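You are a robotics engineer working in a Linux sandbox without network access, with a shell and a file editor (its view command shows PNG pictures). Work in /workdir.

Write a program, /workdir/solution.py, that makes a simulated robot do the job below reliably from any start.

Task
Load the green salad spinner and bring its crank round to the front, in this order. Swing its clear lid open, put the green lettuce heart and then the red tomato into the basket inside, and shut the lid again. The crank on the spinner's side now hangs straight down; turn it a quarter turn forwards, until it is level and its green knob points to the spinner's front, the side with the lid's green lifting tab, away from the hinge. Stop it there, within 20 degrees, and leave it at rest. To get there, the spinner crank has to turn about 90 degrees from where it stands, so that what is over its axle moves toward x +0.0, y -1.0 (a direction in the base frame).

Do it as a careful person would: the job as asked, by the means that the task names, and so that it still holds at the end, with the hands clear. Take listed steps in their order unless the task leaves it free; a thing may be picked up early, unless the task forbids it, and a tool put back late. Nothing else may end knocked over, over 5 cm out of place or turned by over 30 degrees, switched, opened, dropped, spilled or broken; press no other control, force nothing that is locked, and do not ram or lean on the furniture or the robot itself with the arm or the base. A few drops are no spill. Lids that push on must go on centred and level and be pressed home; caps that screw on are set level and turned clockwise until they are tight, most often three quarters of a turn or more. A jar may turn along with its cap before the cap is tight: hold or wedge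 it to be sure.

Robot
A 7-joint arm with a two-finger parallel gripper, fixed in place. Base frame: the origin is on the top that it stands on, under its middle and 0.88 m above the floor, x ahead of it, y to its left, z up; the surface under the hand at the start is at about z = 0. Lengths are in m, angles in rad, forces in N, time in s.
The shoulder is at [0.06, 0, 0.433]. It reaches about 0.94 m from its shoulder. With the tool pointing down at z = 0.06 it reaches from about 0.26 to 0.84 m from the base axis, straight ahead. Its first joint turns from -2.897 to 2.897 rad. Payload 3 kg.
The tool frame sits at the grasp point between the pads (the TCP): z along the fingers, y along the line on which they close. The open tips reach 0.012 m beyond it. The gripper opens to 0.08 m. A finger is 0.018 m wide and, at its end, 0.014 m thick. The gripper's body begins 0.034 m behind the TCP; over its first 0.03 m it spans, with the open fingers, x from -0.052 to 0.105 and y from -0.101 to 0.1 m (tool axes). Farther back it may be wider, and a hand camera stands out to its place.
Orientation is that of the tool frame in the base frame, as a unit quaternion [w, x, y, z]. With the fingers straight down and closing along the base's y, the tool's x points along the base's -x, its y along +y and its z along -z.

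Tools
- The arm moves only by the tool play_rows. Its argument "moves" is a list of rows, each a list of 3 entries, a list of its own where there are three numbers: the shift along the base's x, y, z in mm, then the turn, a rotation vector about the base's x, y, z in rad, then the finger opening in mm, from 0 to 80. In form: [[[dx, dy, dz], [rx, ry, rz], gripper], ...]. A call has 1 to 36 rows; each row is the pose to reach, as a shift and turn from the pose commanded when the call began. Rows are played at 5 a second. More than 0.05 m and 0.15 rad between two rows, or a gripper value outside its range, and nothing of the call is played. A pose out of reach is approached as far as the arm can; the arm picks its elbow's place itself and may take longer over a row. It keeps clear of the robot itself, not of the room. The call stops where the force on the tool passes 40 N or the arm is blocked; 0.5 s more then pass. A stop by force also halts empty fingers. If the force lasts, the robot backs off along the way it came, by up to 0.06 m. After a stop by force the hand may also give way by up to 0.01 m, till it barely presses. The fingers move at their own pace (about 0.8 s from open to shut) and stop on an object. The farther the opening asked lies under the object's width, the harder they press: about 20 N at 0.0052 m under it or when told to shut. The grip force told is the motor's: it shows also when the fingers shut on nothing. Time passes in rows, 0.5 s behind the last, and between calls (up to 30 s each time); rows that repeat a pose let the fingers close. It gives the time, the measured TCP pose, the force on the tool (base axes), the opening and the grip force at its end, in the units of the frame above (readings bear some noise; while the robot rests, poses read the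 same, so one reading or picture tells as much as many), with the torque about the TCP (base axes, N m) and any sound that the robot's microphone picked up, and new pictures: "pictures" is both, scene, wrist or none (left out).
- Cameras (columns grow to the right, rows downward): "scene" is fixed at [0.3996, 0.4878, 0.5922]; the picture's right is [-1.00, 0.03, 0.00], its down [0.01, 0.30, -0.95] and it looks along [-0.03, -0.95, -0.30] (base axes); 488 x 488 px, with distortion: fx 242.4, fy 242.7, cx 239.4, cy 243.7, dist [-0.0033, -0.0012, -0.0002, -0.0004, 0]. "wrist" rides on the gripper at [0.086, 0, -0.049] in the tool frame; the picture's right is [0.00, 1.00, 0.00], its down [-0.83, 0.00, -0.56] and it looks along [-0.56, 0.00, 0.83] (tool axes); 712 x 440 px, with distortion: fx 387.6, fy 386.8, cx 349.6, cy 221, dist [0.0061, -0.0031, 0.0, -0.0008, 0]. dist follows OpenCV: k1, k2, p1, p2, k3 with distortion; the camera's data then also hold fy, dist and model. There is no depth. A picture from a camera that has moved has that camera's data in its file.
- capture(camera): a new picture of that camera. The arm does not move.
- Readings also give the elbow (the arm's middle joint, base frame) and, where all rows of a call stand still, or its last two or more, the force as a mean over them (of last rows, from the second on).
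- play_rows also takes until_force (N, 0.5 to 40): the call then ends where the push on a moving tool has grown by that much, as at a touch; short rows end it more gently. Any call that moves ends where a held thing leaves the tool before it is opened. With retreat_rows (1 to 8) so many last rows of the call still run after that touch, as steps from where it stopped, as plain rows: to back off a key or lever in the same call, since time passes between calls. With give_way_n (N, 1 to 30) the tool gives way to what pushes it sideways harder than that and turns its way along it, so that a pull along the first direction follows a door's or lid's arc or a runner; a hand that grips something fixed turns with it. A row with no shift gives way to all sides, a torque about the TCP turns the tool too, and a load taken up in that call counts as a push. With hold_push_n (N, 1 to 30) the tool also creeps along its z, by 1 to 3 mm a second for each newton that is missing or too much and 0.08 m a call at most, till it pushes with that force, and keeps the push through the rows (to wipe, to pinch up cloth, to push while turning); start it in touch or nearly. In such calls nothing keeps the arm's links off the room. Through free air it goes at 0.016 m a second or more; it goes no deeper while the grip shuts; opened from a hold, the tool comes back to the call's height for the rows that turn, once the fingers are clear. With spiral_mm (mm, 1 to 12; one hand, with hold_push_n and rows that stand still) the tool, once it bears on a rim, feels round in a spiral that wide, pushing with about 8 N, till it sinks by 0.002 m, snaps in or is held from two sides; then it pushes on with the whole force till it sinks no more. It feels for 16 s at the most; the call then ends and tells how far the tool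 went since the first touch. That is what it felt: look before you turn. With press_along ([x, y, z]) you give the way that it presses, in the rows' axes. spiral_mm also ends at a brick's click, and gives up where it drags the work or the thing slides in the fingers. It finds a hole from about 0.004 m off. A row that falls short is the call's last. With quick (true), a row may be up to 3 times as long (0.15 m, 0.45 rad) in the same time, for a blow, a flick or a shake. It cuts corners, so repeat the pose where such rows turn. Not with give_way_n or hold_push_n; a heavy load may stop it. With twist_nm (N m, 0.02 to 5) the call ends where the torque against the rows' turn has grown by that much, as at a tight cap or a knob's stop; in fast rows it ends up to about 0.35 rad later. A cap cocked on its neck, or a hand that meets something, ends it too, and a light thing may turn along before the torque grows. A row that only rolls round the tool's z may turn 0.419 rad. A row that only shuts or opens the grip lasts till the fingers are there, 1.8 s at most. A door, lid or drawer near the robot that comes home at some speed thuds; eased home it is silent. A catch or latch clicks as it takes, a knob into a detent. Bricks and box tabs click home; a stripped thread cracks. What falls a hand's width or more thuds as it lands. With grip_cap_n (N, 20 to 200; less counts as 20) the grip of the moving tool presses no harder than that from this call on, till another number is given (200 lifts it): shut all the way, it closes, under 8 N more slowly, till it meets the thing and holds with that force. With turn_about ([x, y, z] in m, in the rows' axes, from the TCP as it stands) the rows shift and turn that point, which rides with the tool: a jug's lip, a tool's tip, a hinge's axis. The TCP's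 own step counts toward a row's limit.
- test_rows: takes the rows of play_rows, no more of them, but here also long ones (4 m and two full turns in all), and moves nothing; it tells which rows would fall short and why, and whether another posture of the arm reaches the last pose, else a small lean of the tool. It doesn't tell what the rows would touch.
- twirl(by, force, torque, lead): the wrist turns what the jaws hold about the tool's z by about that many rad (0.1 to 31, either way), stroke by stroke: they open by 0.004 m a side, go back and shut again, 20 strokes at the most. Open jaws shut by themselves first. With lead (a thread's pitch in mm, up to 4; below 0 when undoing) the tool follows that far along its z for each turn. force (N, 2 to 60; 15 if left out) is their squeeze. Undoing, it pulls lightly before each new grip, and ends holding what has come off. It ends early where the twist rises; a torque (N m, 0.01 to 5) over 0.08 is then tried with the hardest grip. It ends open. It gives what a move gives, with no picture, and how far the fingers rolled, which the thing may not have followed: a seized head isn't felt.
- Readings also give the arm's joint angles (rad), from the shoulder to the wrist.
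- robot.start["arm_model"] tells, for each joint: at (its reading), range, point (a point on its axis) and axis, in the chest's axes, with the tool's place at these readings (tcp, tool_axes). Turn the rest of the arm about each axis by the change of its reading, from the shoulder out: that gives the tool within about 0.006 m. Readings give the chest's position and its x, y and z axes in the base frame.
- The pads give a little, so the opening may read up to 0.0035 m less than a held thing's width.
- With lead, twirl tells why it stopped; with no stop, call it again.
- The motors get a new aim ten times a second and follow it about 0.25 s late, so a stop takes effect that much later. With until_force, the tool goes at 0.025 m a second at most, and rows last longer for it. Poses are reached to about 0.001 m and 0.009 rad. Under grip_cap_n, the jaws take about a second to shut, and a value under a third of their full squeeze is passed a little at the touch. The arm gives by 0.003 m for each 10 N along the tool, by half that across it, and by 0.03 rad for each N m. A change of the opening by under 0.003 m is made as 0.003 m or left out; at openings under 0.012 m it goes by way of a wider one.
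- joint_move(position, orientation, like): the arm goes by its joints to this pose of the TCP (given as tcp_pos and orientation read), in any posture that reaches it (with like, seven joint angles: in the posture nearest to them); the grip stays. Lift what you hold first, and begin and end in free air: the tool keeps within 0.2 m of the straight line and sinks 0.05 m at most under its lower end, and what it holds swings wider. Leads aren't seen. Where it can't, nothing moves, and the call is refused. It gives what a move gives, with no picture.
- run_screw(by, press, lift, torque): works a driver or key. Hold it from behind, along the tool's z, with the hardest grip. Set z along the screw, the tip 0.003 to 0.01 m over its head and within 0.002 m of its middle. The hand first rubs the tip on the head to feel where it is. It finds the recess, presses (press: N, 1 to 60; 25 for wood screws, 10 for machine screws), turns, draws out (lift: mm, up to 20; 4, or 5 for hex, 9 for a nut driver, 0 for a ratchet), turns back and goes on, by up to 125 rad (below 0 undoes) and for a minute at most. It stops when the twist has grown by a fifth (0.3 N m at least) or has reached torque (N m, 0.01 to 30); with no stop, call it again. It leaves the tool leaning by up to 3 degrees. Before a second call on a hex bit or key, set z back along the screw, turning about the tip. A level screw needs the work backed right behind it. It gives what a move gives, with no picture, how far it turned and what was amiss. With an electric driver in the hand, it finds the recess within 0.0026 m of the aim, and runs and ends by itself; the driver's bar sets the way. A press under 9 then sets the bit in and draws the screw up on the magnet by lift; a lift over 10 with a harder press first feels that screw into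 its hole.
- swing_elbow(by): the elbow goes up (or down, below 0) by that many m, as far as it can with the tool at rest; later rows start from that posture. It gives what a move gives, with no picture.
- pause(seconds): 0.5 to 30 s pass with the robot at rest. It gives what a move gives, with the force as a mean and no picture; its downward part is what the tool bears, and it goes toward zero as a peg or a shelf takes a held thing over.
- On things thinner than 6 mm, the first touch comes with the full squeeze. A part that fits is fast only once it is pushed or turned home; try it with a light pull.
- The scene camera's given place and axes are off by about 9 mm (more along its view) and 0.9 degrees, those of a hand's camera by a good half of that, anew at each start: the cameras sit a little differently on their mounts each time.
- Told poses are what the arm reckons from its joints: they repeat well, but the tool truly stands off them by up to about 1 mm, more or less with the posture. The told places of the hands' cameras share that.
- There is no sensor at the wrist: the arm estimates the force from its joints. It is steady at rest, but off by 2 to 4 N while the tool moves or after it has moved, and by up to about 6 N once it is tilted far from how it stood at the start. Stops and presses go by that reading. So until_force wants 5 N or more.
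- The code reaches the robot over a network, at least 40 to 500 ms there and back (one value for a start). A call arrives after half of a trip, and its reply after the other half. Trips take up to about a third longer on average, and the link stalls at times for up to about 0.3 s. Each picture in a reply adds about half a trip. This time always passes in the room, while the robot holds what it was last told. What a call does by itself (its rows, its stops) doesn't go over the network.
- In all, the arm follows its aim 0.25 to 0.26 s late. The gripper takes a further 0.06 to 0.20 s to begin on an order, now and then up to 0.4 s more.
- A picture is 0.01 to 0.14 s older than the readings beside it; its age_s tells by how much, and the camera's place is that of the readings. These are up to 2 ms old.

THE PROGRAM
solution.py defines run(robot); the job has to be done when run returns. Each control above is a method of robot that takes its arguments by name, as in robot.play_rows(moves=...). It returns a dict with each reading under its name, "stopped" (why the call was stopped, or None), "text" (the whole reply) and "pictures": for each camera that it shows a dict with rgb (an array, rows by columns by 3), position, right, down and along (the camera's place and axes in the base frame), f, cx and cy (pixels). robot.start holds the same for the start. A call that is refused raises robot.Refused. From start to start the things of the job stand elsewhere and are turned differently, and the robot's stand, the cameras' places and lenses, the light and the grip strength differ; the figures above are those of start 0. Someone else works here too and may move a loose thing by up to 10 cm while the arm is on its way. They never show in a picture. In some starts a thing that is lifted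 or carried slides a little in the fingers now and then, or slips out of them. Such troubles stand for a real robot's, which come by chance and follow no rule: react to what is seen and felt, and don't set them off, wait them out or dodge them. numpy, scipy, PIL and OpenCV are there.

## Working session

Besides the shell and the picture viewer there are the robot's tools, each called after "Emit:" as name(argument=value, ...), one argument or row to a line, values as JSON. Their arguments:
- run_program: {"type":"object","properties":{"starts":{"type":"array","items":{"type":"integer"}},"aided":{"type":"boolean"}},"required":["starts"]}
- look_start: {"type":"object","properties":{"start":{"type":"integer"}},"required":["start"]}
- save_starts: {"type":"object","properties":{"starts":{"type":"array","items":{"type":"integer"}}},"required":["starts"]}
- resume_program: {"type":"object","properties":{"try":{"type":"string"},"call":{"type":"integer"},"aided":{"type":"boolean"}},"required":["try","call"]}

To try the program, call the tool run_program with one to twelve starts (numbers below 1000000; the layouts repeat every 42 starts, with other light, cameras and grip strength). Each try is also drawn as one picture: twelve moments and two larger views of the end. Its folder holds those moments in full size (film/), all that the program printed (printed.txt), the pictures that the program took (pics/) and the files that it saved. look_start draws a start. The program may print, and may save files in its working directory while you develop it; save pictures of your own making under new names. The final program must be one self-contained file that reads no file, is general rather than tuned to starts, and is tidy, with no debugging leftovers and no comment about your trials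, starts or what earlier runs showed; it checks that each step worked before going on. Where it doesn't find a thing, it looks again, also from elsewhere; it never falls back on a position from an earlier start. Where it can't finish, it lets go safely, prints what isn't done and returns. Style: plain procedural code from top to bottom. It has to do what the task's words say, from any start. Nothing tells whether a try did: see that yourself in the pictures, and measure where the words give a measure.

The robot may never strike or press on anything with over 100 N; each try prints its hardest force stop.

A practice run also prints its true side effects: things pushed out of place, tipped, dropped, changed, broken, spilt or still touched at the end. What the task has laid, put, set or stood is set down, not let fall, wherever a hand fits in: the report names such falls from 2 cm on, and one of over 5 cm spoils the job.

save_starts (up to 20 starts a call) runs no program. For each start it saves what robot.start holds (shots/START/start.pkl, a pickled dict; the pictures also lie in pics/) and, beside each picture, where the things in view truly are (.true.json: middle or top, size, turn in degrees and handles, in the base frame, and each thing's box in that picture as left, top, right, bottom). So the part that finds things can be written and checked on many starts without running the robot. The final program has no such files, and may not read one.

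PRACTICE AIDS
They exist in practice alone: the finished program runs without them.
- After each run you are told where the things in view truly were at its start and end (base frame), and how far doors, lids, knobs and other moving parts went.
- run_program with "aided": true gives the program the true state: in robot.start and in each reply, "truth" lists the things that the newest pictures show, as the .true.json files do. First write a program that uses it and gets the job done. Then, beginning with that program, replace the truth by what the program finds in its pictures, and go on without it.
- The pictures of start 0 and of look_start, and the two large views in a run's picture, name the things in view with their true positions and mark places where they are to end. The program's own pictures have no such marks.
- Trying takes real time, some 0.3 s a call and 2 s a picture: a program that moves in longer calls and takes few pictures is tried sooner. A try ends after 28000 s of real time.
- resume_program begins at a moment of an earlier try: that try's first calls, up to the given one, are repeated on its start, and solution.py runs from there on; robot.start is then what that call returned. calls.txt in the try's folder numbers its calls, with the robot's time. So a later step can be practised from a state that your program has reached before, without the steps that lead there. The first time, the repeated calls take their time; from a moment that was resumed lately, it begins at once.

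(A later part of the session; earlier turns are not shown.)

```bash
cd /workdir; cat src/10_model.py; cat src/20_motion.py
```

```text
"""Open the salad spinner, load the lettuce heart and the tomato, shut it, turn its crank to the front.

Spinner frame: the origin is on the counter under the middle of the lid, its y points to the lifting
tab, its z up, and the crank is on its -x side. A pose is a pair (position, rotation matrix).
"""
import itertools

import cv2
import numpy as np
from scipy.ndimage import binary_fill_holes, distance_transform_edt
from scipy.optimize import least_squares
from scipy.spatial import cKDTree
from scipy.spatial.transform import Rotation

UP = np.array([0.0, 0.0, 1.0])
ACROSS = np.array([1.0, 0.0, 0.0])

LETTUCE = {"name": "lettuce heart", "length": 0.081, "width": 0.05, "waist": 0.016, "opening": 0.067}
TOMATO = {"name": "tomato", "length": 0.06, "width": 0.06, "waist": 0.025, "opening": 0.077}

# The spinner's own measures, in its frame.
HINGE = np.array([0.0, -0.125, 0.165])
LID_RADIUS = 0.12
LID_TOP = 0.17
LID_OPEN = np.radians(97)
TAB_GRIP = np.array([0.0, 0.136, 0.1665])
TAB_WIDTH = 0.06
AXLE = np.array([-0.216, 0.0, 0.074])
CRANK_RADIUS = 0.042
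KNOB_WIDTH = 0.024
BASKET_FLOOR = 0.049

# Room that the arm keeps out of, as (lower corner, upper corner).
TAB = [((-0.03, 0.11, 0.16), (0.03, 0.146, 0.17))]
FITTINGS = [((-0.17, -0.035, 0), (-0.1, 0.035, 0.097)),    # gearbox
            ((-0.166, -0.032, 0), (-0.1, 0.032, 0.1005)),
            ((-0.187, -0.007, 0.02), (-0.17, 0.007, 0.081)),   # axle
            ((-0.025, -0.135, 0.1), (0.025, -0.113, 0.17))]    # hinge
KITCHEN = [                                                # round the spinner as it is first found
    ((-2, -1, 0), (2, -0.2, 2)),                           # wall
    ((-2, -0.2, 0.645), (2, 0.025, 2)),                    # shelves
    ((-2, -0.2, 0), (-0.337, 0.025, 0.085)),               # appliances beside the crank
    ((-2, -0.2, 0), (-0.347, 0.02, 0.195)),
    ((0.19, -0.2, 0), (2, 0.125, 0.24)),                   # appliances on the other side
    ((0.23, -0.2, 0), (2, 0.05, 0.58)),
    ((0.245, 0.16, 0), (0.5, 0.33, 0.11)),                 # glassware
]
BOARD = [((-0.15, 0.19, -1), (0.188, 0.338, 0.008))]
DISH = (np.array([-0.283, 0.25]), 0.087, 0.02)             # middle, radius, height
ROBOT_STAND = [((-0.195, -0.131, 0.067), (0.147, 0.216, 0.101)),   # plate
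               ((-0.1, -0.1, 0), (0.12, 0.12, 0.1)),               # pedestal
               ((-0.1, -0.095, 0.1), (0.11, 0.095, 0.19))]         # foot
ROBOT_POST = (np.array([-0.17, 0.16]), 0.035, 2)
FRUIT_RADIUS = 0.035
HELD_RADIUS = 0.055
LOOSE_THINGS_TOP = 0.11


# ---------------------------------------------------------------- geometry

def unit(v):
    v = np.asarray(v, float)
    return v / np.linalg.norm(v, axis=-1, keepdims=True)


def turn(axis, angle):
    """Rotation matrix of an angle about an axis."""
    return Rotation.from_rotvec(np.multiply.outer(angle, unit(axis))).as_matrix()


def turn_between(a, b):
    """Rotation vector that takes orientation a to orientation b."""
    return Rotation.from_matrix(b @ np.swapaxes(a, -1, -2)).as_rotvec()


def hand_down(heading, pitch=0.0, roll=0.0):
    """Fingers down with the camera toward a heading; pitch raises the camera, roll one end of the hand."""
    down = np.diag([1.0, -1.0, -1.0])
    return turn(UP, heading) @ down @ turn((0, 1, 0), pitch) @ turn((1, 0, 0), roll)


def subdivide(poses, step, angle):
    """Poses after the first, along straight legs, at most a step and an angle apart."""
    fine = []
    for (p0, r0), (p1, r1) in zip(poses, poses[1:]):
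        w = turn_between(r0, r1)
        n = max(1, int(np.ceil(max(np.linalg.norm(p1 - p0) / step, np.linalg.norm(w) / angle))))
        fine += [(p0 + (p1 - p0) * s, Rotation.from_rotvec(w * s).as_matrix() @ r0)
                 for s in np.arange(1, n + 1) / n]
    return fine


def spinner_frame(place):
    """Origin and axes of the spinner for its place (x, y, yaw)."""
    return np.array([place[0], place[1], 0.0]), turn(UP, place[2])


def from_spinner(place, points):
    origin, axes = spinner_frame(place)
    return np.asarray(points, float) @ axes.T + origin


def to_spinner(place, points):
    origin, axes = spinner_frame(place)
    return (np.asarray(points, float) - origin) @ axes


def spinner_pose(place, point, rotation):
    return from_spinner(place, point), turn(UP, place[2]) @ rotation


def on_lid(points, angle):
    """Where points of the shut lid are when it is open by an angle."""
    return (np.asarray(points, float) - HINGE) @ turn(ACROSS, angle).T + HINGE


def knob_at(angle):
    """Middle of the knob with the crank turned forwards by an angle from hanging down."""
    return AXLE + CRANK_RADIUS * np.array([0.0, np.sin(angle), -np.cos(angle)])


def lattice(*axes):
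    return np.array(list(itertools.product(*axes)), float)


# ---------------------------------------------------------------- arm and clearance

def hand_balls(opening):
    """Balls (x, y, z, radius) that cover the gripper closely, in the tool frame."""
    along = np.linspace(-0.093, 0.093, 11)
    fingers = np.array([-1, 1]) * opening / 2
    return np.vstack([lattice((-0.011, 0.011), along, (-0.042, -0.06), (0.008,)),
                      lattice((-0.013, 0.013), along[1:-1:2], (-0.08, -0.1), (0.014,)),
                      lattice((-0.01, 0.01), along[[0, -1]], (-0.08, -0.102), (0.009,)),
                      lattice((-0.046, -0.034), (-0.011, 0.011), (-0.048, -0.072), (0.006,)),
                      [(0.089, 0, -0.054, 0.018), (0.055, 0, -0.074, 0.01), (0, 0, -0.135, 0.048)],
                      lattice((-0.022, 0.022), (-0.07,), (-0.13,), (0.022,)),
                      lattice((-0.004, 0.004), fingers + (-0.007, 0.007), (0.006, -0.008), (0.007,)),
                      lattice((0,), fingers + (-0.016, 0.016), (-0.024,), (0.012,))])


def rough_balls(held):
    """A few balls that cover the open gripper, and a held thing of some radius."""
    return np.vstack([lattice((0,), np.linspace(-0.082, 0.082, 5), (-0.052, -0.092), (0.026,)),
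                      lattice((0,), (-0.05, 0.05), (-0.005,), (0.018,)),
                      [(0.089, 0, -0.054, 0.02), (-0.038, 0, -0.06, 0.024), (0, 0, -0.135, 0.048),
                       (0, -0.06, -0.13, 0.04), (0, 0, 0.01, held)]])


def forward(arm, joints):
    """TCP, tool axes, joint points and joint axes for rows of joint angles."""
    rotation = np.tile(np.eye(3), (len(joints), 1, 1))
    shift = np.zeros((len(joints), 3))
    points, axes = [], []
    for i in range(7):
        points.append(rotation @ arm["point"][i] + shift)
        axes.append(rotation @ arm["axis"][i])
        rotation = rotation @ turn(arm["axis"][i], joints[:, i] - arm["at"][i])
        shift = points[-1] - rotation @ arm["point"][i]
    return rotation @ arm["tcp"] + shift, rotation @ arm["tool"], np.stack(points, 1), np.stack(axes, 1)


def settle(arm, joints, pose, rounds):
    """Least joint changes toward a pose, as the arm itself makes them; also the error that is left."""
    for _ in range(rounds + 1):
        tcp, tool, points, axes = forward(arm, joints)
        error = np.hstack([pose[0] - tcp, 0.3 * turn_between(tool, pose[1])])
        settled = joints
        jacobian = np.concatenate([np.cross(axes, tcp[:, None] - points), 0.3 * axes], 2)
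        normal = np.swapaxes(jacobian, 1, 2) @ jacobian + 1e-4 * np.eye(6)
        step = (jacobian @ np.linalg.solve(normal, error[..., None]))[..., 0]
        step *= 0.4 / np.maximum(0.4, np.abs(step).max(1, keepdims=True))
        joints = np.clip(joints + step, arm["range"][:, 0], arm["range"][:, 1])
    return settled, np.linalg.norm(error, axis=1)


def box_distance(points, boxes):
    nearest = np.full(points.shape[:-1], np.inf)
    for low, high in boxes:
        outside = np.maximum(np.subtract(low, points), points - high)
        distance = np.linalg.norm(np.maximum(outside, 0), axis=-1) + np.minimum(outside.max(-1), 0)
        nearest = np.minimum(nearest, distance)
    return nearest


def post_distance(points, middle, radius, top):
    radial = np.linalg.norm(points[..., :2] - middle[:2], axis=-1) - radius
    above = points[..., 2] - top
    return np.hypot(np.maximum(radial, 0), np.maximum(above, 0)) + np.minimum(np.maximum(radial, above), 0)


def room_distance(job, points):
    """Distance from points to the furniture, the stand, the spinner, and its lid and any fruit where given."""
    local, kitchen = to_spinner(job["place"], points), to_spinner(job["kitchen"], points)
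    distances = [box_distance(points, ROBOT_STAND), post_distance(points, *ROBOT_POST),
                 box_distance(kitchen, KITCHEN), post_distance(kitchen, *DISH),
                 box_distance(local, FITTINGS), post_distance(local, np.zeros(2), LID_RADIUS, job["rim"])]
    if job["lid"] is not None:
        shut = on_lid(local, -job["lid"])
        disc = np.maximum(post_distance(shut, np.zeros(2), LID_RADIUS, LID_TOP), 0.16 - shut[..., 2])
        distances += [disc, box_distance(shut, TAB)]
    if job["fruit"] is not None:
        distances.append(job["fruit"].query(points, distance_upper_bound=0.1)[0])
    return np.min(distances, 0)


def ground_height(job, points, margin=0.0):
    """Height of the counter or the board under points."""
    return BOARD[0][1][2] * (box_distance(to_spinner(job["kitchen"], points) * (1, 1, 0), BOARD) < margin)


def hand_clearance(job, tcp, tool, balls, floor):
    """Least room round the gripper for rows of poses."""
    points = tcp[:, None] + balls[:, :3] @ np.swapaxes(tool, 1, 2)
    column = post_distance(points, job["arm"]["point"][0], 0.075, 0.5)
    return (np.min([room_distance(job, points), column, points[..., 2] - floor], 0) - balls[:, 3]).min(1)


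def arm_clearance(job, joints):
    """Least room round the links from the upper arm to the wrist, for rows of joint angles."""
    tcp, _, p, a = forward(job["arm"], joints)
    shoulder, elbow, wrist = p[:, 1], p[:, 3], p[:, 5]
    upper = [(shoulder + 0.18 * a[:, 2], 0.07), (shoulder + 0.28 * a[:, 2], 0.07),
             (elbow + 0.055 * a[:, 3], 0.065), (elbow - 0.055 * a[:, 3], 0.065),
             (wrist - 0.34 * a[:, 4], 0.068), (wrist - 0.26 * a[:, 4], 0.065)]
    lower = [(wrist - 0.18 * a[:, 4] + 0.05 * a[:, 5], 0.055), (wrist - 0.1 * a[:, 4] + 0.08 * a[:, 5], 0.047),
             (wrist + 0.075 * a[:, 5], 0.058), (wrist, 0.06),
             (tcp - 0.18 * a[:, 6], 0.047), (tcp - 0.24 * a[:, 6], 0.055)]
    points = np.stack([ball[0] for ball in upper + lower], 1)
    radii = np.array([ball[1] for ball in upper + lower])
    room = np.minimum(room_distance(job, points), points[..., 2] - 0.05) - radii
    near = points[:, len(upper):]
    body = [post_distance(near, job["arm"]["point"][0], 0.06, 0.45)]
    body += [np.linalg.norm(near - (shoulder + s * a[:, 1])[:, None], axis=2) - 0.06 for s in (-0.06, 0.06)]
    return np.minimum(room.min(1), (np.min(body, 0) - radii[len(upper):]).min(1))


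def plan_posture(job, poses):
    """The posture at the first pose from which the arm best follows all the poses, and its cost."""
    arm = job["arm"]
    bearing = np.arctan2(*(poses[0][0] - arm["point"][0])[1::-1])
    seeds = [(bearing - swing, lean, swing, 2.5, flip, 0.8, roll) for swing, lean, flip, roll
             in lattice(np.linspace(-1.5, 1.5, 7), (-0.7, 0.4), (-2, 0, 2), (-2.6, -0.8, 1))]
    joints, error = settle(arm, np.vstack([seeds, job["joints"]]), poses[0], 30)
    first = joints = joints[error < 0.001]
    if not len(first):
        return None, np.inf
    track, fault = [joints], np.zeros(len(joints))
    for pose in subdivide(poses, 0.03, 0.1):
        joints, error = settle(arm, joints, pose, 3)
        fault += (error > 0.002) + (np.abs(joints - track[-1]).max(1) > 0.35)
        track.append(joints)
    track = np.array(track)
    room = arm_clearance(job, track.reshape(-1, 7)).reshape(len(track), -1).min(0)
    slack = np.minimum(track - arm["range"][:, 0], arm["range"][:, 1] - track).min((0, 2))
    cost = (40 * np.maximum(0.06 - room, 0) + 6 * np.maximum(0.3 - slack, 0)
            + 0.3 * np.abs(track[..., 2]).max(0) + 0.1 * np.abs(track[..., 4]).max(0)
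            + 0.1 * np.linalg.norm(first - job["joints"], axis=1))
    cost[(fault > 0) | (room < 0.012) | (slack < 0.04)] = np.inf
    return first[np.argmin(cost)], cost.min()


def best_option(job, options, opening):
    """Of options (cost, poses, detail), the one that is best made and the posture to begin it in."""
    balls, ranked = hand_balls(opening), []
    for option in options:
        way = option[1][:1] + subdivide(option[1], 0.015, 0.1)
        room = hand_clearance(job, *map(np.array, zip(*way)), balls, -1).min()
        if room > 0.002:
            ranked.append((option[0] + 100 * max(0.015 - room, 0), option))
    best, lowest = (None, None), np.inf
    for cost, option in sorted(ranked, key=lambda entry: entry[0]):
        if cost + 0.5 >= lowest:
            break
        posture, effort = plan_posture(job, option[1])
        if cost + effort < lowest:
            best, lowest = (option, posture), cost + effort
    return best


def read_arm(start):
    """The arm's model in the base frame."""
    model = start["arm_model"]
    origin, axes = np.array(start["chest position"]), np.array(start["chest axes"])
    return {"at": np.array(model["at"]), "range": np.array(model["range"]),
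            "point": np.array(model["point"]) @ axes + origin, "axis": unit(np.array(model["axis"]) @ axes),
            "tcp": np.array(model["tcp"]) @ axes + origin,
            "tool": Rotation.from_matrix((np.array(model["tool_axes"]) @ axes).T).as_matrix()}


# ---------------------------------------------------------------- moving

def note(job, reply):
    """Keep the newest readings."""
    w, x, y, z = reply["orientation"]
    job["pose"] = (np.array(reply["tcp_pos"], float), Rotation.from_quat([x, y, z, w]).as_matrix())
    job["joints"] = np.array(reply["joint angles"], float)
    job["gap"] = reply["finger_gap"]
    job["reply"] = reply


def backed(pose, distance):
    """A pose drawn back along the fingers."""
    return pose[0] - distance * pose[1][:, 2], pose[1]


def raised(pose, height):
    return np.array([pose[0][0], pose[0][1], height]), pose[1]


def follow(job, poses, step=0.03, **options):
    """Take the tool through poses along straight legs. Tells whether it got to the last one."""
    fine = subdivide([job["aim"]] + list(poses), step, 0.1)
    for first in range(0, len(fine), 36):
        part = fine[first:first + 36]
        rows = [[(1000 * (p - job["aim"][0])).tolist(), turn_between(job["aim"][1], r).tolist(),
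                 1000 * job["opening"]] for p, r in part]
        reply = job["robot"].play_rows(moves=rows, **options)
        note(job, reply)
        if reply["stopped"] or np.linalg.norm(job["pose"][0] - part[-1][0]) > 0.008:
            job["aim"] = job["pose"]
            return False
        job["aim"] = part[-1]
    return True


def set_fingers(job, opening, **options):
    job["opening"] = opening
    follow(job, [job["aim"]] * 2, **options)


def leg_room(job, starts, ends, balls):
    """Room round the arm and the hand along straight legs in joint space, and the tool's way length."""
    share = np.linspace(0, 1, 24)[:, None]
    joints = (starts[:, None] + share * (ends - starts)[:, None]).reshape(-1, 7)
    tcp, tool, _, _ = forward(job["arm"], joints)
    room = np.minimum(hand_clearance(job, tcp, tool, balls, LOOSE_THINGS_TOP), arm_clearance(job, joints))
    length = np.linalg.norm(np.diff(tcp.reshape(-1, len(share), 3), axis=1), axis=2).sum(1)
    return room.reshape(-1, len(share)), length


def short_route(job, start, goal):
    """The goal, after one posture on the way if need be, as a route in free air; or None."""
    balls = rough_balls(HELD_RADIUS * holding(job))
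    direct = leg_room(job, start[None], goal[None], balls)[0][0]
    wanted_out = np.minimum(direct[0] - 0.004 + np.linspace(0, 0.12, len(direct)), 0.035)
    wanted_in = np.minimum(direct[-1] - 0.004 + np.linspace(0.12, 0, len(direct)), 0.035)
    if np.all(direct >= np.minimum(wanted_out, wanted_in)):
        return [goal]
    low, high = job["arm"]["range"].T
    chance = np.random.default_rng(0)
    best, lowest = None, np.inf
    for spread in np.linspace(0.1, 1.2, 12):
        vias = start + chance.uniform(0.1, 0.9, (150, 1)) * (goal - start)
        if best and spread > 0.45:      # shorten the best way so far
            vias, spread = vias + chance.uniform(0.4, 1, (150, 1)) * (best[0] - vias), 0.12
        vias = np.clip(vias + chance.normal(0, spread, (150, 7)), low + 0.25, high - 0.25)
        room, way_out = leg_room(job, start[None], vias, balls)
        free = np.all(room >= wanted_out, 1) & (forward(job["arm"], vias)[0][:, 2] < 0.62)
        for via, way in zip(vias[free], way_out[free]):
            cost = np.linalg.norm(via - start) + np.linalg.norm(via - goal) + 3 * way
            if cost < lowest:
                room, way_in = leg_room(job, via[None], goal[None], balls)
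                if np.all(room >= wanted_in) and cost + 3 * way_in[0] < lowest:
                    best, lowest = [via, goal], cost + 3 * way_in[0]
    return best


def plan_route(job, goal):
    """Postures that lead to the goal, by way of a roomy one in front of the spinner if nothing shorter does."""
    start = job["joints"]
    route = short_route(job, start, goal)
    if route is None:
        roomy = np.array([np.arctan2(*job["place"][1::-1]), -0.4, 0, 2.75, 0, 1.15, (start[6] + goal[6]) / 2])
        there = short_route(job, start, roomy)
        onward = there and short_route(job, roomy, goal)
        route = onward and there + onward
    return route


def joint_step(job, posture, pose):
    """One short move by the joints; where that is refused, the tool takes the same way in rows."""
    x, y, z, w = Rotation.from_matrix(pose[1]).as_quat()
    try:
        reply = job["robot"].joint_move(position=pose[0].tolist(), orientation=[w, x, y, z], like=posture.tolist())
    except job["robot"].Refused:
        tcp, tool, _, _ = forward(job["arm"], np.linspace(job["joints"], posture, 8)[1:-1])
        return follow(job, list(zip(tcp, tool)) + [pose], step=0.02)
    note(job, reply)
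    job["aim"] = job["pose"] if reply["stopped"] else pose
    return not reply["stopped"]


def travel(job, goal, pose):
    """Go through free air to a posture, which puts the tool at the pose. Tells whether it got there."""
    if np.abs(goal - job["joints"]).max() < 0.03:
        return follow(job, [pose])
    route = plan_route(job, goal)
    if route is None:
        return False
    stops = []
    for a, b in zip([job["joints"]] + route, route):
        count = int(np.ceil(np.abs((b - a) * (1, 1, 1, 1, 0.8, 0.8, 0.4)).max() / 0.7 + 1e-6))
        stops += list(np.linspace(a, b, count + 1)[1:])
    poses = list(zip(*forward(job["arm"], np.array(stops))[:2]))[:-1] + [pose]
    return all(joint_step(job, posture, pose) for posture, pose in zip(stops, poses))


def begin_best(job, options, opening=0.08, **room):
    """Go to the first pose of the best option that can be reached, and return that option or None.

    Further keywords change the model of the room for judging the options, not for the way there.
    """
    held = holding(job)
    for _ in range(4):
        option, posture = best_option(dict(job, **room), options, opening)
        if option is None or travel(job, posture, option[1][0]):
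            return option
        if held and not holding(job):
            break
        options = [other for other in options if other is not option]
    return None


def holding(job):
    return job["reply"]["finger_force"] > 2 and job["gap"] > 0.025


def view_from(job, target, directions, distance, turned=False):
    """Aim the hand camera at a point, along an early one of some directions in the spinner's axes."""
    offset, axis = job["mount"]
    options = []
    for rank, direction in enumerate(unit(directions) @ turn(UP, job["place"][2]).T):
        aimed = Rotation.align_vectors([direction], [axis])[0].as_matrix()
        for rotation in turn(direction, np.linspace(0, 2 * np.pi, 12, endpoint=False)) @ aimed:
            pose = (target - distance * direction - rotation @ offset, rotation)
            alike = rotation[:, 1] @ job["pose"][1][:, 1]
            cost = 2 * max(alike + 0.4, 0) if turned else 0.2 * (1 - alike)
            options.append((cost + 0.6 * rank + 1 + rotation[2, 2], [pose], None))
    return begin_best(job, options) is not None
```

```bash
cd /workdir; cat src/30_seeing.py
```

```text
# ---------------------------------------------------------------- pictures

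def develop(shot, wide=False):
    """A picture freed of its distortion: a pinhole camera with maps of its colours.

    A wide view of the room is also freed of its colour cast, going by its coolest parts.
    """
    lens = np.array([[shot["f"], 0, shot["cx"]], [0, shot.get("fy", shot["f"]), shot["cy"]], [0, 0, 1]])
    rgb = cv2.undistort(np.ascontiguousarray(shot["rgb"]), lens, np.array(shot.get("dist", np.zeros(5)), float))
    r, g, b = cv2.GaussianBlur(rgb.astype(np.float32), (0, 0), 0.8).transpose(2, 0, 1) + 8
    warm, yellow = np.log(r / g), np.log(g / b)
    if wide:
        warm -= np.percentile(warm, 10) + 0.06
        yellow -= np.percentile(yellow, 10) - 0.16
    return {"lens": lens, "position": np.array(shot["position"], float), "rgb": rgb,
            "axes": np.column_stack([shot["right"], shot["down"], shot["along"]]),
            "green": np.minimum(0.2 * yellow - warm - 0.13, 0.35 * (yellow - 0.2)),
            "lettuce heart": (warm < 0.05) & (yellow > 0.5),
            "tomato": (warm > 0.6) & (r - g > 2 * (g - b)) & (r > 60),
            "orange": (warm > np.median(warm) + 0.1) & (yellow > np.median(yellow) + 0.4) & (r > 0.9 * np.median(r))}


def corrected(picture, error):
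    """The picture with its camera shifted and turned on its mount."""
    return dict(picture, position=picture["position"] + picture["axes"] @ error[:3],
                axes=picture["axes"] @ Rotation.from_rotvec(error[3:]).as_matrix())


def project(picture, points):
    """Pixels of points; those behind the camera fall far outside the picture."""
    local = (points - picture["position"]) @ picture["axes"]
    return np.where(local[..., 2:] > 0.01, local @ picture["lens"][:2].T / np.maximum(local[..., 2:], 0.01), -1e4)


def on_level(picture, pixels, height):
    """Where the rays through pixels meet a level plane."""
    rays = np.insert(pixels, 2, 1, -1) @ np.linalg.inv(picture["lens"]).T @ picture["axes"].T
    return picture["position"] + rays * (height - picture["position"][2]) / np.minimum(rays[..., 2:], -1e-3)


def values_at(image, pixels, outside):
    """Values of an image at a table of pixels."""
    return cv2.remap(image, pixels.astype(np.float32), None, cv2.INTER_LINEAR, borderValue=outside)


def covered(image, clouds, value, margin):
    """A copy of an image with the convex outlines of some clouds of pixels painted over."""
    image = image.copy()
    for cloud in clouds:
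        ahead = cloud[np.abs(cloud).max(1) < 5000]
        if len(ahead):
            hull = cv2.convexHull(np.rint(ahead).astype(np.int32))
            cv2.fillConvexPoly(image, hull, value)
            cv2.polylines(image, [hull], True, value, 2 * int(margin) + 1)
    return image


# ---------------------------------------------------------------- seeing the spinner

def ring(radius, height, count):
    angles = (np.arange(count) + 0.5) * 2 * np.pi / count
    return np.column_stack([radius * np.cos(angles), radius * np.sin(angles), np.full(count, height)])


def spinner_marks(lid, crank):
    """Points in the spinner's green parts, and their weights."""
    groups = [(on_lid(lattice((-0.022, 0, 0.022), (0.126, 0.138), (0.166,)), lid), 1.0),
              (on_lid(ring(0.1, 0.166, 12), lid), 1.0),
              (ring(0.103, 0.013, 20), 1.0),
              (lattice((-0.017, 0, 0.017), (-0.125,), (0.165,)), 1.0),
              (lattice((-0.16, -0.125), (-0.024, 0.024), (0.015, 0.05, 0.085)), 0.6),
              (knob_at(crank) + lattice((0, 0.008), (0,), (0,)), 1.5)]
    return (np.vstack([points for points, _ in groups]),
            np.concatenate([np.full(len(points), weight) for points, weight in groups]))


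def spinner_match(picture, places, lid, crank, blur):
    """How well the spinner at each of some places accounts for the green in a picture."""
    marks, weights = spinner_marks(lid, crank)
    green = np.clip((picture["green"] + 0.03) / 0.22, 0, 1)
    surround = cv2.GaussianBlur(green, (0, 0), picture["lens"][0, 0] / 20)
    green = cv2.GaussianBlur(green, (0, 0), blur) - 0.7 * surround - 0.1
    scores = []
    for some in np.array_split(places, len(places) // 10000 + 1):
        points = marks @ np.swapaxes(turn(UP, some[:, 2]), 1, 2) + (some * (1, 1, 0))[:, None]
        scores.append(values_at(green, project(picture, points), 0.0) @ weights)
    return np.concatenate(scores)


def search_spinner(picture, places, lid, crank):
    """The best match near any of some places, and its score."""
    nudges = lattice((-1, 0, 1), (-1, 0, 1), (-8, 0, 8))
    scores = spinner_match(picture, places, lid, crank, 3)
    for step, kept, blur in ((0.01, 300, 2), (0.005, 100, 1), (0.0025, 30, 1)):
        places = (places[np.argsort(-scores)[:kept], None] + step * nudges).reshape(-1, 3)
        scores = spinner_match(picture, places, lid, crank, blur)
    return places[np.argmax(scores)], scores.max()


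def rounded_box(low, high, radius):
    """Points that span a box with rounded edges."""
    directions = lattice(*[(-1, -0.4, 0, 0.4, 1)] * 3)
    directions = unit(directions[np.abs(directions).max(1) == 1])
    sides = lattice((-1, 1), (-1, 1), (-1, 1))
    corners = np.add(low, high) / 2 + sides * (np.subtract(high, low) / 2 - radius)
    return np.vstack([corner + radius * directions[(directions * side >= 0).all(1)]
                      for corner, side in zip(corners, sides)])


TAB_SHAPE = rounded_box((-0.0295, 0.119, 0.163), (0.0295, 0.144, 0.17), 0.002)
HINGE_SHAPE = rounded_box((-0.0245, -0.135, 0.125), (0.0245, -0.113, 0.1695), 0.003)
GEARBOX_SHAPE = rounded_box((-0.169, -0.034, 0.001), (-0.105, 0.034, 0.1005), 0.01)
FOOT_SHAPE = np.vstack([ring(0.11, 0.002, 36), ring(0.108, 0.024, 36)])
KNOB_SHAPE = rounded_box((-1, -1, -1), (1, 1, 1), 1) * (0.022, 0.012, 0.012) + (0.008, 0, 0)


def green_parts(state):
    """Points that span the tab, hinge, gearbox and knob, for a state (x, y, yaw, lid angle, crank angle)."""
    shapes = on_lid(TAB_SHAPE, state[3]), HINGE_SHAPE, GEARBOX_SHAPE, KNOB_SHAPE + knob_at(state[4])
    return [from_spinner(state, shape) for shape in shapes]


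def outline(pixels):
    """Spots along the convex outline of some pixels, as weights on those pixels, and outward normals."""
    corners = cv2.convexHull(pixels.astype(np.float32), clockwise=False, returnPoints=False)[:, 0]
    sides = pixels[np.roll(corners, -1)] - pixels[corners]
    lengths = np.linalg.norm(sides, axis=1)
    ends = np.cumsum(lengths)
    spots = np.arange(1, ends[-1], max(3, ends[-1] / 48))
    side = np.searchsorted(ends, spots)
    share = (ends[side] - spots) / lengths[side]
    weights = np.zeros((len(spots), len(pixels)))
    weights[np.arange(len(spots)), corners[side]] = share
    weights[np.arange(len(spots)), np.roll(corners, -1)[side]] = 1 - share
    return weights, unit(sides[side, ::-1] * (1, -1))


def find_edges(picture, state, reach):
    """Where the green ends near the outline of each part in view: {part: (weights, normals, pixels)}."""
    parts = green_parts(state)
    clouds = [project(picture, part) for part in parts]
    found = {}
    for k, cloud in enumerate(clouds):
        if np.abs(cloud).max() > 2000 or np.ptp(cloud, axis=0).max() < 8:
            continue
        weights, normals = outline(cloud)
        width = max(2, reach * picture["lens"][0, 0] / np.linalg.norm(parts[k][0] - picture["position"]))
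        lines = (weights @ cloud)[:, None] + np.arange(-width - 2, width + 2.1, 0.25)[:, None] * normals[:, None]
        green = values_at(covered(picture["green"], clouds[:k] + clouds[k + 1:], np.nan, 2), lines, np.nan)
        drop = np.nan_to_num((green[:, :-16] - green[:, 16:]) * (green[:, :-16] > 0.06))
        rows, peak = np.arange(len(drop)), cv2.blur(drop, (5, 1)).argmax(1)
        clear = (drop[rows, peak] > 0.06) & (peak > 0) & (peak < drop.shape[1] - 1) & ~np.isnan(green).any(1)
        found[k] = weights[clear], normals[clear], lines[rows, peak + 8][clear]
    return found


def edge_gaps(picture, state, edges):
    """For each green part, the distances in pixels from its outline to the edges that were found for it."""
    gaps = [np.zeros(0)] * 4
    parts = green_parts(state)
    for k, (weights, normals, pixels) in edges.items():
        gaps[k] = ((weights @ project(picture, parts[k]) - pixels) * normals).sum(1)
    return gaps


def misfit(change, guess, doubt, pictures, edges, scale):
    x = guess + doubt * change
    gaps = np.concatenate([np.concatenate(edge_gaps(corrected(picture, x[5:]), x, seen))
                           for picture, seen in zip(pictures, edges)])
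    return np.append(0.5 * scale * np.sign(gaps) * np.sqrt(np.log1p((gaps / scale) ** 2)), change)


def fit_spinner(pictures, guess, doubt, starts=None):
    """Fit the state and the camera's error on its mount; also count the fitting edges per picture and part.

    The edges are first looked for at the guess, or where starts has a fit of its own for each picture.
    """
    change = np.zeros(len(guess))
    fits = starts or [guess] * len(pictures)
    for reach, scale in ((0.003, 40) if starts else (0.012, 6), (0.007, 3), (0.004, 2), (0.003, 1.5), (0.003, 1.5)):
        edges = [find_edges(corrected(picture, x[5:]), x, reach) for picture, x in zip(pictures, fits)]
        change = least_squares(misfit, change, max_nfev=15, args=(guess, doubt, pictures, edges, scale)).x
        x = guess + doubt * change
        fits = [x] * len(pictures)
    return x, np.array([[(np.abs(gaps) < 2.5).sum() for gaps in edge_gaps(corrected(picture, x[5:]), x, seen)]
                        for picture, seen in zip(pictures, edges)])


def locate(picture, guess, lids, span, needed):
    """A fit to one picture within a span of a guess, the lid near one of some angles; or None."""
    places = guess[:3] + span * lattice(np.linspace(-1, 1, 17), np.linspace(-1, 1, 17), np.linspace(-3.3, 3.3, 9))
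    matches = [search_spinner(corrected(picture, guess[5:]), places, lid, guess[4]) + (lid,) for lid in lids]
    doubt = np.concatenate([(0.01, 0.01, 0.05, 0.05, 0.05), np.zeros(6)])
    for place, _, lid in sorted(matches, key=lambda match: -match[1])[:6]:
        x, counts = fit_spinner([picture], np.concatenate([place, [lid], guess[4:]]), doubt)
        if np.all(counts >= needed):
            return x
    return None


# ---------------------------------------------------------------- seeing the lettuce and the tomato

def sightings(picture, item, height, ignored):
    """Blobs of an item's colour, size and shape off some ignored parts, as (middle, heading), the best first."""
    mask = covered(picture[item["name"]].astype(np.uint8), [project(picture, part) for part in ignored], 0, 4)
    mask = cv2.morphologyEx(mask, cv2.MORPH_OPEN, np.ones((3, 3), np.uint8))
    found = []
    for contour in cv2.findContours(mask, cv2.RETR_EXTERNAL, cv2.CHAIN_APPROX_SIMPLE)[0]:
        hull = cv2.convexHull(contour)[:, 0]
        cut_off = hull.min() < 3 or (hull.max(0) > np.array(mask.shape[::-1]) - 4).any()
        if cut_off or cv2.contourArea(contour) < max(25, 0.7 * cv2.contourArea(hull)):
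            continue
        blob = cv2.moments(hull)
        middle = on_level(picture, np.array([blob["m10"], blob["m01"]]) / blob["m00"], height)
        shape = cv2.moments(on_level(picture, hull.astype(float), height)[:, :2].astype(np.float32) * 1000)
        area = 1e-6 * shape["m00"] * unit(picture["position"] - middle)[2]
        size = area / (np.pi / 4 * item["length"] * item["width"])
        if 0.35 < size < 1.6 and np.linalg.norm(middle) < 1.0:
            found.append((abs(np.log(size)), middle, np.arctan2(2 * shape["mu11"], shape["mu20"] - shape["mu02"]) / 2))
    return [blob[1:] for blob in sorted(found, key=lambda blob: blob[0])]


def fruit_round(picture, item):
    """Points on other fruit and vegetables near an item, taken as domes, for finding the nearest; or None."""
    offsets = np.arange(-0.16, 0.161, 0.003)
    spots = item["middle"] + lattice(offsets, offsets, (0,))
    others = [picture[name] for name in ("orange", "tomato", "lettuce heart") if name != item["name"]]
    mask = cv2.morphologyEx(np.any(others, 0).astype(np.uint8), cv2.MORPH_OPEN, np.ones((11, 11), np.uint8))
    taken = values_at(mask, project(picture, spots)[None], 0)[0] > 0
    taken &= np.linalg.norm(spots - item["middle"], axis=1) > 0.038
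    filled = binary_fill_holes(taken.reshape(len(offsets), -1))
    inward = np.minimum(0.003 * distance_transform_edt(filled).ravel(), FRUIT_RADIUS)
    spots[:, 2] = 0.008 + np.sqrt(inward * (2 * FRUIT_RADIUS - inward))
    return cKDTree(spots[inward > 0]) if taken.any() else None
```

```bash
cd /workdir; cat src/40_steps.py
```

```text
# ---------------------------------------------------------------- measuring the spinner

def photograph(job, camera="wrist"):
    return develop(job["robot"].capture(camera=camera)["pictures"][camera], wide=camera == "scene")


def spinner_state(job):
    return np.concatenate([job["place"], (job["lid"], job["crank"]), job["mount error"]])


def adopt(job, state):
    job["place"], job["lid"], job["crank"], job["mount error"] = state[:3], state[3], state[4], state[5:]


def measure(job, pictures, needed, place=0.002, lid=0.001, crank=0.05, mount=0.0, starts=None):
    """Update what is known of the spinner, within the doubts given, if every picture shows the needed edges."""
    doubt = np.array([place, place, 5 * place, lid, crank, mount, mount] + [2 * mount] * 4)
    state, counts = fit_spinner(pictures, spinner_state(job), doubt, starts)
    if np.all(counts >= needed):
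        adopt(job, state)
    return np.all(counts >= needed)


def survey(job, lids):
    """Look at the whole spinner and find it near its last place, its lid at one of some angles.

    Returns the picture that showed it, or None.
    """
    views = [(0, -0.7, -1), (0.4, -0.6, -1), (-0.4, -0.6, -1), (0, -0.35, -1), (0.7, -0.7, -1), (-0.7, -0.7, -1)]
    for first in (0, 2, 4):
        rise = np.sin(job["lid"])
        target = from_spinner(job["place"], (-0.03, 0, 0.12 + 0.12 * rise))
        view_from(job, target, views[first:] + views[:first], 0.42 + 0.05 * rise, turned=first > 0)
        picture = photograph(job)
        state = locate(picture, spinner_state(job), lids, 0.12, (20, 0, 8, 0))
        if state is not None:
            adopt(job, state)
            return picture
    return None


def resurvey(job):
    return survey(job, np.radians(np.arange(0, 101, 4))) is not None


def spot_spinner(job, camera):
    """Take the best match anywhere in a camera's view as the spinner's rough place."""
    places = lattice(np.arange(-0.9, 0.9, 0.025), np.arange(-0.9, 0.9, 0.025), np.radians(np.arange(0, 360, 15)))
    distance = np.linalg.norm(places[:, :2], axis=1)
    facing = places[:, 0] * np.sin(places[:, 2]) > places[:, 1] * np.cos(places[:, 2])
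    places = places[facing & (distance > 0.3) & (distance < 0.9)]
    job["place"], score = search_spinner(photograph(job, camera), places, 0, 0)
    return score > 4


def measure_shut_spinner(job):
    """Measure the shut spinner in three views, which also tell how the hand camera sits on its mount."""
    pictures = [survey(job, [0.0])]
    if pictures[0] is None:
        return False
    starts = [spinner_state(job)]
    job["kitchen"], job["lid"] = job["place"], 0.0
    view_from(job, from_spinner(job["place"], (-0.02, 0.02, 0.12)), [(0.25, -0.1, -1), (0, -0.1, -1)], 0.35, turned=True)
    pictures.append(photograph(job))
    starts.append(locate(pictures[1], starts[0], [0.0], 0.05, (15, 0, 0, 0)))
    if starts[1] is None or not measure(job, pictures, (15, 0, 0, 0), place=0.02, mount=0.005, starts=starts):
        return False
    view_from(job, from_spinner(job["place"], (0, 0.12, LID_TOP)), [(0, -0.15, -1), (0, 0.3, -1)], 0.18, turned=True)
    return measure(job, pictures + [photograph(job)], (15, 0, 0, 0), place=0.02, mount=0.005)


def find_spinner(job):
    """Spot the spinner with one camera or the other, then measure it from near by."""
    for camera, spin in (("scene", 0), ("wrist", 0), ("scene", 0), ("wrist", 0.8), ("wrist", -1.6)):
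        follow(job, [(job["aim"][0], turn(UP, spin) @ job["aim"][1])])
        job["lid"], job["crank"], job["mount error"] = 0.0, 0.0, np.zeros(6)
        if not spot_spinner(job, camera):
            continue
        front = turn(UP, job["place"][2])[:, 1]
        job["kitchen"] = job["place"] + 0.07 * front      # a margin while the place is rough
        if job["aim"][0][2] > 0.55:                       # draw back from the shelves
            follow(job, [(job["aim"][0] + 0.08 * front, job["aim"][1])], step=0.02)
        if measure_shut_spinner(job):
            job["kitchen"] = job["place"]
            return True
    return False


def measure_lid(job):
    """Measure the lid from close to its tab."""
    return measure(job, [photograph(job)], (20, 0, 0, 0), lid=0.05)


def measure_crank(job):
    """Measure the crank from above and from the front."""
    pictures = []
    for directions in ([(0, -0.1, -1), (0.15, -0.2, -1), (0.3, -0.1, -1)],
                       [(0, -0.8, -1), (0.15, -0.8, -1), (0, -0.55, -1), (0.3, -0.6, -1)]):
        if view_from(job, from_spinner(job["place"], AXLE), directions, 0.27):
            pictures.append(photograph(job))
    if len(pictures) < 2:
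        return False
    angles = np.radians(np.arange(-90, 270, 2))
    knobs = from_spinner(job["place"], [knob_at(angle) for angle in angles])
    green = [values_at(cv2.GaussianBlur(picture["green"], (0, 0), 6),
                       project(corrected(picture, job["mount error"]), knobs)[None], -1)[0] for picture in pictures]
    job["crank"] = angles[np.argmax(np.sum(green, 0))]
    return measure(job, pictures, (0, 0, 10, 15), crank=0.3)


# ---------------------------------------------------------------- lid and crank

def work_handle(job, way_in, arc, way_out, width, home=()):
    """Go in, grip a handle, take it along an arc, ease it home, let go and draw back. Returns where it was left."""
    reached = arc[0][0]
    if follow(job, way_in) and follow(job, arc[:1], step=0.004, until_force=8):
        set_fingers(job, 0.0)
        if abs(job["gap"] - width) < 0.006:
            if follow(job, arc[1:], step=0.005, until_force=20):
                follow(job, home, step=0.001, until_force=9)
            reached = job["pose"][0]
        set_fingers(job, min(width + 0.025, 0.08))
    follow(job, [(job["aim"][0] + way_out[0] - arc[-1][0], job["aim"][1])])
    return reached


def lid_stroke(job, end, hand):
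    """Poses that take the tab by its two ends and swing the lid to an angle."""
    arc = [spinner_pose(job["place"], on_lid(TAB_GRIP, a), hand) for a in np.linspace(job["lid"], end, 9)]
    return [backed(arc[0], 0.045)] + arc + [backed(arc[-1], 0.045)]


def lid_options(job, goal):
    """Strokes toward an angle that are short, so that the tab hardly turns in the pads."""
    left = goal - job["lid"]
    options = []
    for extra in (0, 1):
        end = job["lid"] + left / (np.ceil(abs(left) / np.radians(36)) + extra)
        liked = np.radians(30) + 0.55 * max(end, job["lid"])
        for pitch, side in lattice(np.radians(np.arange(-5, 106, 5)), (1, -1)):
            hand = hand_down(-side * np.pi / 2, side * pitch)
            cost = abs(pitch - liked) + 1.5 * extra + 0.3 * (side < 0)
            options.append((cost, lid_stroke(job, end, hand), (end, hand)))
    return options


def swing_lid(job, goal, tolerance):
    """Swing the lid to an angle, with a look before and after each stroke."""
    for _ in range(12):
        option = begin_best(job, lid_options(job, goal), lid=None)
        if option is None:
            return False
        seen = measure_lid(job)
        end, hand = option[2]
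        poses = lid_stroke(job, max(end, min(job["lid"], 0.025)), hand)
        home = [spinner_pose(job["place"], on_lid(TAB_GRIP, -0.012), hand)] if end < 0.001 else []
        if seen and np.linalg.norm(poses[0][0] - option[1][0][0]) < 0.012:
            tab = work_handle(job, poses[:1], poses[1:-1], poses[-1], TAB_WIDTH, home)
            _, ahead, above = to_spinner(job["place"], tab) - HINGE
            job["lid"] = np.arctan2(above, ahead)
            seen = measure_lid(job)
        if not seen and not resurvey(job):
            return False
        if abs(goal - job["lid"]) < tolerance:
            return True
    return False


def open_lid(job):
    return swing_lid(job, LID_OPEN, np.radians(5))


def shut_lid(job):
    return swing_lid(job, 0.0, np.radians(1.5))


def crank_options(job, end):
    """Strokes that take the knob from above and turn with it to an angle, the hand leaning over the gearbox."""
    angles = np.linspace(job["crank"], end, 7)
    options = []
    for tilt, roll, skew in np.radians(lattice((13, 17, 21, 25, 29), (-10, 0, 10, 20), (0, -10, -20, -27))):
        hands = turn(ACROSS, roll + angles - angles.mean()) @ hand_down(np.pi + skew, -tilt)
        for inward in (0, 0.005):
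            arc = [spinner_pose(job["place"], knob_at(a) + (inward, 0, 0.004), hand) for a, hand in zip(angles, hands)]
            poses = [raised(arc[0], 0.25), raised(arc[0], 0.14)] + arc + [raised(arc[-1], 0.25)]
            options.append((abs(roll) + abs(skew) + 20 * inward, poses, None))
    return options


def turn_crank(job):
    """Turn the crank until it is seen to stand level, pointing to the front."""
    for _ in range(8):
        if not measure_crank(job):
            if not resurvey(job):
                return False
            continue
        left = np.pi / 2 - job["crank"]
        if abs(left) < np.radians(7):
            return True
        end = job["crank"] + left / np.ceil(abs(left) / np.radians(55))
        option = begin_best(job, crank_options(job, end), KNOB_WIDTH + 0.025)
        if option is None:
            return False
        set_fingers(job, KNOB_WIDTH + 0.025)
        work_handle(job, option[1][:2], option[1][2:-1], option[1][-1], KNOB_WIDTH)
        set_fingers(job, 0.08)
    return False


# ---------------------------------------------------------------- lettuce and tomato

def look_for(job, item, spot):
    """The sighting of an item outside the spinner that is nearest to a spot, and the picture; or None."""
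    picture = corrected(photograph(job), job["mount error"])
    spinner = green_parts(spinner_state(job)) + [from_spinner(job["place"], FOOT_SHAPE)]
    found = [blob for blob in sightings(picture, item, item["waist"] + ground_height(job, spot), spinner)
             if np.linalg.norm(blob[0][:2] - job["place"][:2]) > LID_RADIUS]
    return min(found, key=lambda blob: np.linalg.norm(blob[0] - spot)) + (picture,) if found else None


def find_item(job, item):
    """Find an item and measure it from straight above: where it last was, where the scene camera has it, or all over."""
    above = [(0, 0, -1), (0, 0.3, -1), (0.3, 0, -1), (-0.3, 0, -1), (0, -0.3, -1), (0.4, 0.4, -1), (-0.4, 0.4, -1)]
    spots = [item["middle"]] if "middle" in item else []
    afar = sightings(photograph(job, "scene"), item, item["waist"], green_parts(spinner_state(job)))
    spots += [middle for middle, _ in afar if to_spinner(job["kitchen"], middle)[1] > -0.2][:3]
    spots += list(from_spinner(job["kitchen"], lattice((0, 0.28, -0.28, 0.55, -0.55), (0.28, 0.5, 0.08), (0,))))
    for spot in spots:
        for _ in range(3):
            found = view_from(job, spot, above, 0.34) and look_for(job, item, spot)
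            if not found:
                break
            centred = np.linalg.norm(found[0][:2] - spot[:2]) < 0.04
            spot = found[0]
            if centred:
                item["middle"], item["heading"] = found[:2]
                item["fruit"] = fruit_round(found[2], item)
                return True
    return False


def grasp_poses(job, item, heading, pitch, roll, offset):
    """Poses that go down to an item: high above it, two on the way in, and the grip."""
    hand = hand_down(heading, pitch, roll)
    grip = item["middle"] - offset * np.array([np.cos(heading), np.sin(heading), 0])
    balls = hand_balls(item["opening"])
    points = grip + balls[:, :3] @ hand.T
    rise = np.max(ground_height(job, points, 0.008) + 0.003 + balls[:, 3] - points[:, 2])
    grip = (grip + max(rise, 0.003 if item["length"] == item["width"] else 0) * UP, hand)
    return [raised(backed(grip, 0.085), 0.2), backed(grip, 0.085), backed(grip, 0.05), grip]


def grasp_options(job, item):
    """Grips across the item's width; a long item is best taken aslant, so that it reaches deep into the basket."""
    if item["length"] == item["width"]:
        choices = [(pitch + 10 * abs(roll), heading, pitch, roll, 0.0) for heading, pitch, roll
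                   in np.radians(lattice(np.arange(0, 360, 15), (0, 15, 30, 40, 48), (-8, 0, 8)))]
    else:
        slants = np.radians(lattice((0, 180), (-24, -17, -9, 0, 9, 17, 24), (0, 20, 33, 40, 46, 52), (-8, 0, 8)))
        choices = [(2 * abs(pitch - 0.7) + 6 * abs(skew) + 12 * abs(roll) + 3000 * offset ** 2,
                    item["heading"] + half + skew, pitch, roll, offset)
                   for half, skew, pitch, roll in slants for offset in (0, 0.008, 0.015, 0.021, 0.026)]
    options = []
    for cost, heading, pitch, roll, offset in choices:
        poses = grasp_poses(job, item, heading, pitch, roll, offset)
        cost += sum(np.linalg.norm(turn_between(hand, poses[-1][1])) < 0.2 for hand in item["failed"])
        width = item["width"] * np.sqrt(1 - (2 * max(offset - 0.007, 0) / item["length"]) ** 2)
        options.append((cost, poses, width))
    return options


def tighten(job):
    """Close the fingers by small steps until they hold firmly."""
    while job["reply"]["finger_force"] < 5.5 and job["opening"] > 0.026:
        set_fingers(job, job["opening"] - 0.0035)


def grip_item(job, item, poses, width):
    """Go down to an item, grip it gently, since shutting fully would crush it, and draw it back."""
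    follow(job, poses[2:], step=0.003, until_force=8)
    if np.linalg.norm(job["pose"][0] - poses[-1][0]) < 0.005:
        set_fingers(job, width - 0.0085)
        tighten(job)
    if not holding(job):
        set_fingers(job, item["opening"])
    follow(job, poses[1:2], step=0.012)


def pick(job, item):
    """Take a found item and lift it, looking on the way in whether it still lies there."""
    option = begin_best(job, grasp_options(job, item), item["opening"], fruit=item["fruit"])
    if option is None:
        return False
    _, poses, width = option
    set_fingers(job, item["opening"])
    for stage, pose in enumerate(poses[:3]):
        found = (stage == 0 or follow(job, [pose], step=0.015)) and look_for(job, item, item["middle"])
        if not found or np.linalg.norm(found[0][:2] - item["middle"][:2]) > 0.012:
            break
    else:
        shift = (found[0] - item["middle"]) * (1, 1, 0)
        item["poses"] = poses = [(position + shift, hand) for position, hand in poses]
        grip_item(job, item, poses, width)
        if not holding(job):
            item["failed"].append(poses[-1][1])
    follow(job, poses[1:2] * (stage > 0) + [raised(poses[0], 0.22)], step=0.02)
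    return holding(job)


def basket_poses(job, heading, side):
    """The hand is wider than the basket: it goes in leaning, off the middle, with one end dipping inside."""
    hand = hand_down(heading, 0, -side * np.radians(20))
    spot = turn(UP, heading) @ (-0.008, -side * 0.035, 0)
    return [spinner_pose(job["place"], spot + height * UP, hand) for height in (0.26, 0.22, 0.095)]


def put_in(job):
    """Lower what the hand holds into the basket, beside what lies there, and let go."""
    options = []
    for heading, side in lattice(np.radians(np.arange(0, 360, 20)), (-1, 1)):
        poses = basket_poses(job, heading, side)
        crowding = sum(max(0.08 - np.linalg.norm(poses[-1][0][:2] - other[:2]), 0) for other in job["inside"])
        options.append((60 * crowding, poses, None))
    option = begin_best(job, options, job["gap"], rim=BASKET_FLOOR)
    if option is None or not holding(job):
        return
    poses = option[1]
    if follow(job, poses[1:2], step=0.015) and follow(job, [raised(poses[2], 0.14)], step=0.005, until_force=8):
        follow(job, poses[2:], step=0.002, until_force=6)
    if job["pose"][0][2] < 0.135:
        set_fingers(job, min(job["gap"] + 0.012, 0.08))
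    follow(job, poses[:1], step=0.012)


def put_back(job, item):
    """Set a held item down where it was taken from, or else on what lies under the hand."""
    poses = item["poses"]
    if begin_best(job, [(0, [raised(poses[0], 0.22)] + poses[1:], None)], job["gap"]):
        follow(job, poses[1:3], step=0.015)
    else:
        poses = [job["aim"]] * 3 + [raised(job["aim"], poses[3][0][2])]
    follow(job, poses[3:], step=0.003, until_force=6)
    set_fingers(job, 0.08)
    follow(job, poses[1::-1], step=0.015)


def in_basket(job, item):
    """Look into the basket, from a second side if need be, and tell whether the item lies in it."""
    for directions in ([(0, -0.25, -1), (0, -0.05, -1), (0.25, -0.2, -1)], [(-0.3, -0.2, -1), (0.3, -0.2, -1)]):
        view_from(job, from_spinner(job["place"], (0, 0, 0.08)), directions, 0.33)
        picture = corrected(photograph(job), job["mount error"])
        for middle, _ in sightings(picture, item, BASKET_FLOOR + item["waist"], green_parts(spinner_state(job))):
            if np.linalg.norm(middle[:2] - job["place"][:2]) < 0.085:
                job["inside"].append(middle)
                return True
    return False


def load(job, item):
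    """Bring an item into the basket, taking it anew where it was moved, missed or lost."""
    item = dict(item, failed=[])
    for _ in range(8):
        if not find_item(job, item):
            return in_basket(job, item)
        carried = pick(job, item)
        for _ in range(2):
            if holding(job):
                put_in(job)
        blocked = holding(job)
        if blocked:
            put_back(job, item)
        set_fingers(job, 0.08)
        if blocked and not resurvey(job):
            return False
        if carried and not blocked and in_basket(job, item):
            return True
    return False


def load_lettuce(job):
    return load(job, LETTUCE)


def load_tomato(job):
    return load(job, TOMATO)


# ---------------------------------------------------------------- the job

def begin(robot):
    """What the steps share: the robot, its newest readings and what is known of the room."""
    job = {"robot": robot, "arm": read_arm(robot.start), "opening": 0.08,
           "rim": LID_TOP, "fruit": None, "inside": []}
    note(job, robot.start)
    job["aim"] = tcp, tool = job["pose"]
    camera = robot.start["pictures"]["wrist"]
    job["mount"] = (np.array(camera["position"]) - tcp) @ tool, unit(np.array(camera["along"]) @ tool)
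    return job


def run(robot):
    job = begin(robot)
    steps = [("find the spinner", find_spinner), ("open the lid", open_lid),
             ("put the lettuce heart in", load_lettuce), ("put the tomato in", load_tomato),
             ("shut the lid", shut_lid), ("turn the crank to the front", turn_crank)]
    for number, (_, step) in enumerate(steps):
        if not step(job):
            set_fingers(job, 0.08)
            print("Not done:", ", ".join(name for name, _ in steps[number:]))
            return
    print("Done: lettuce heart and tomato in, lid shut, crank %.0f degrees from hanging." % np.degrees(job["crank"]))
```

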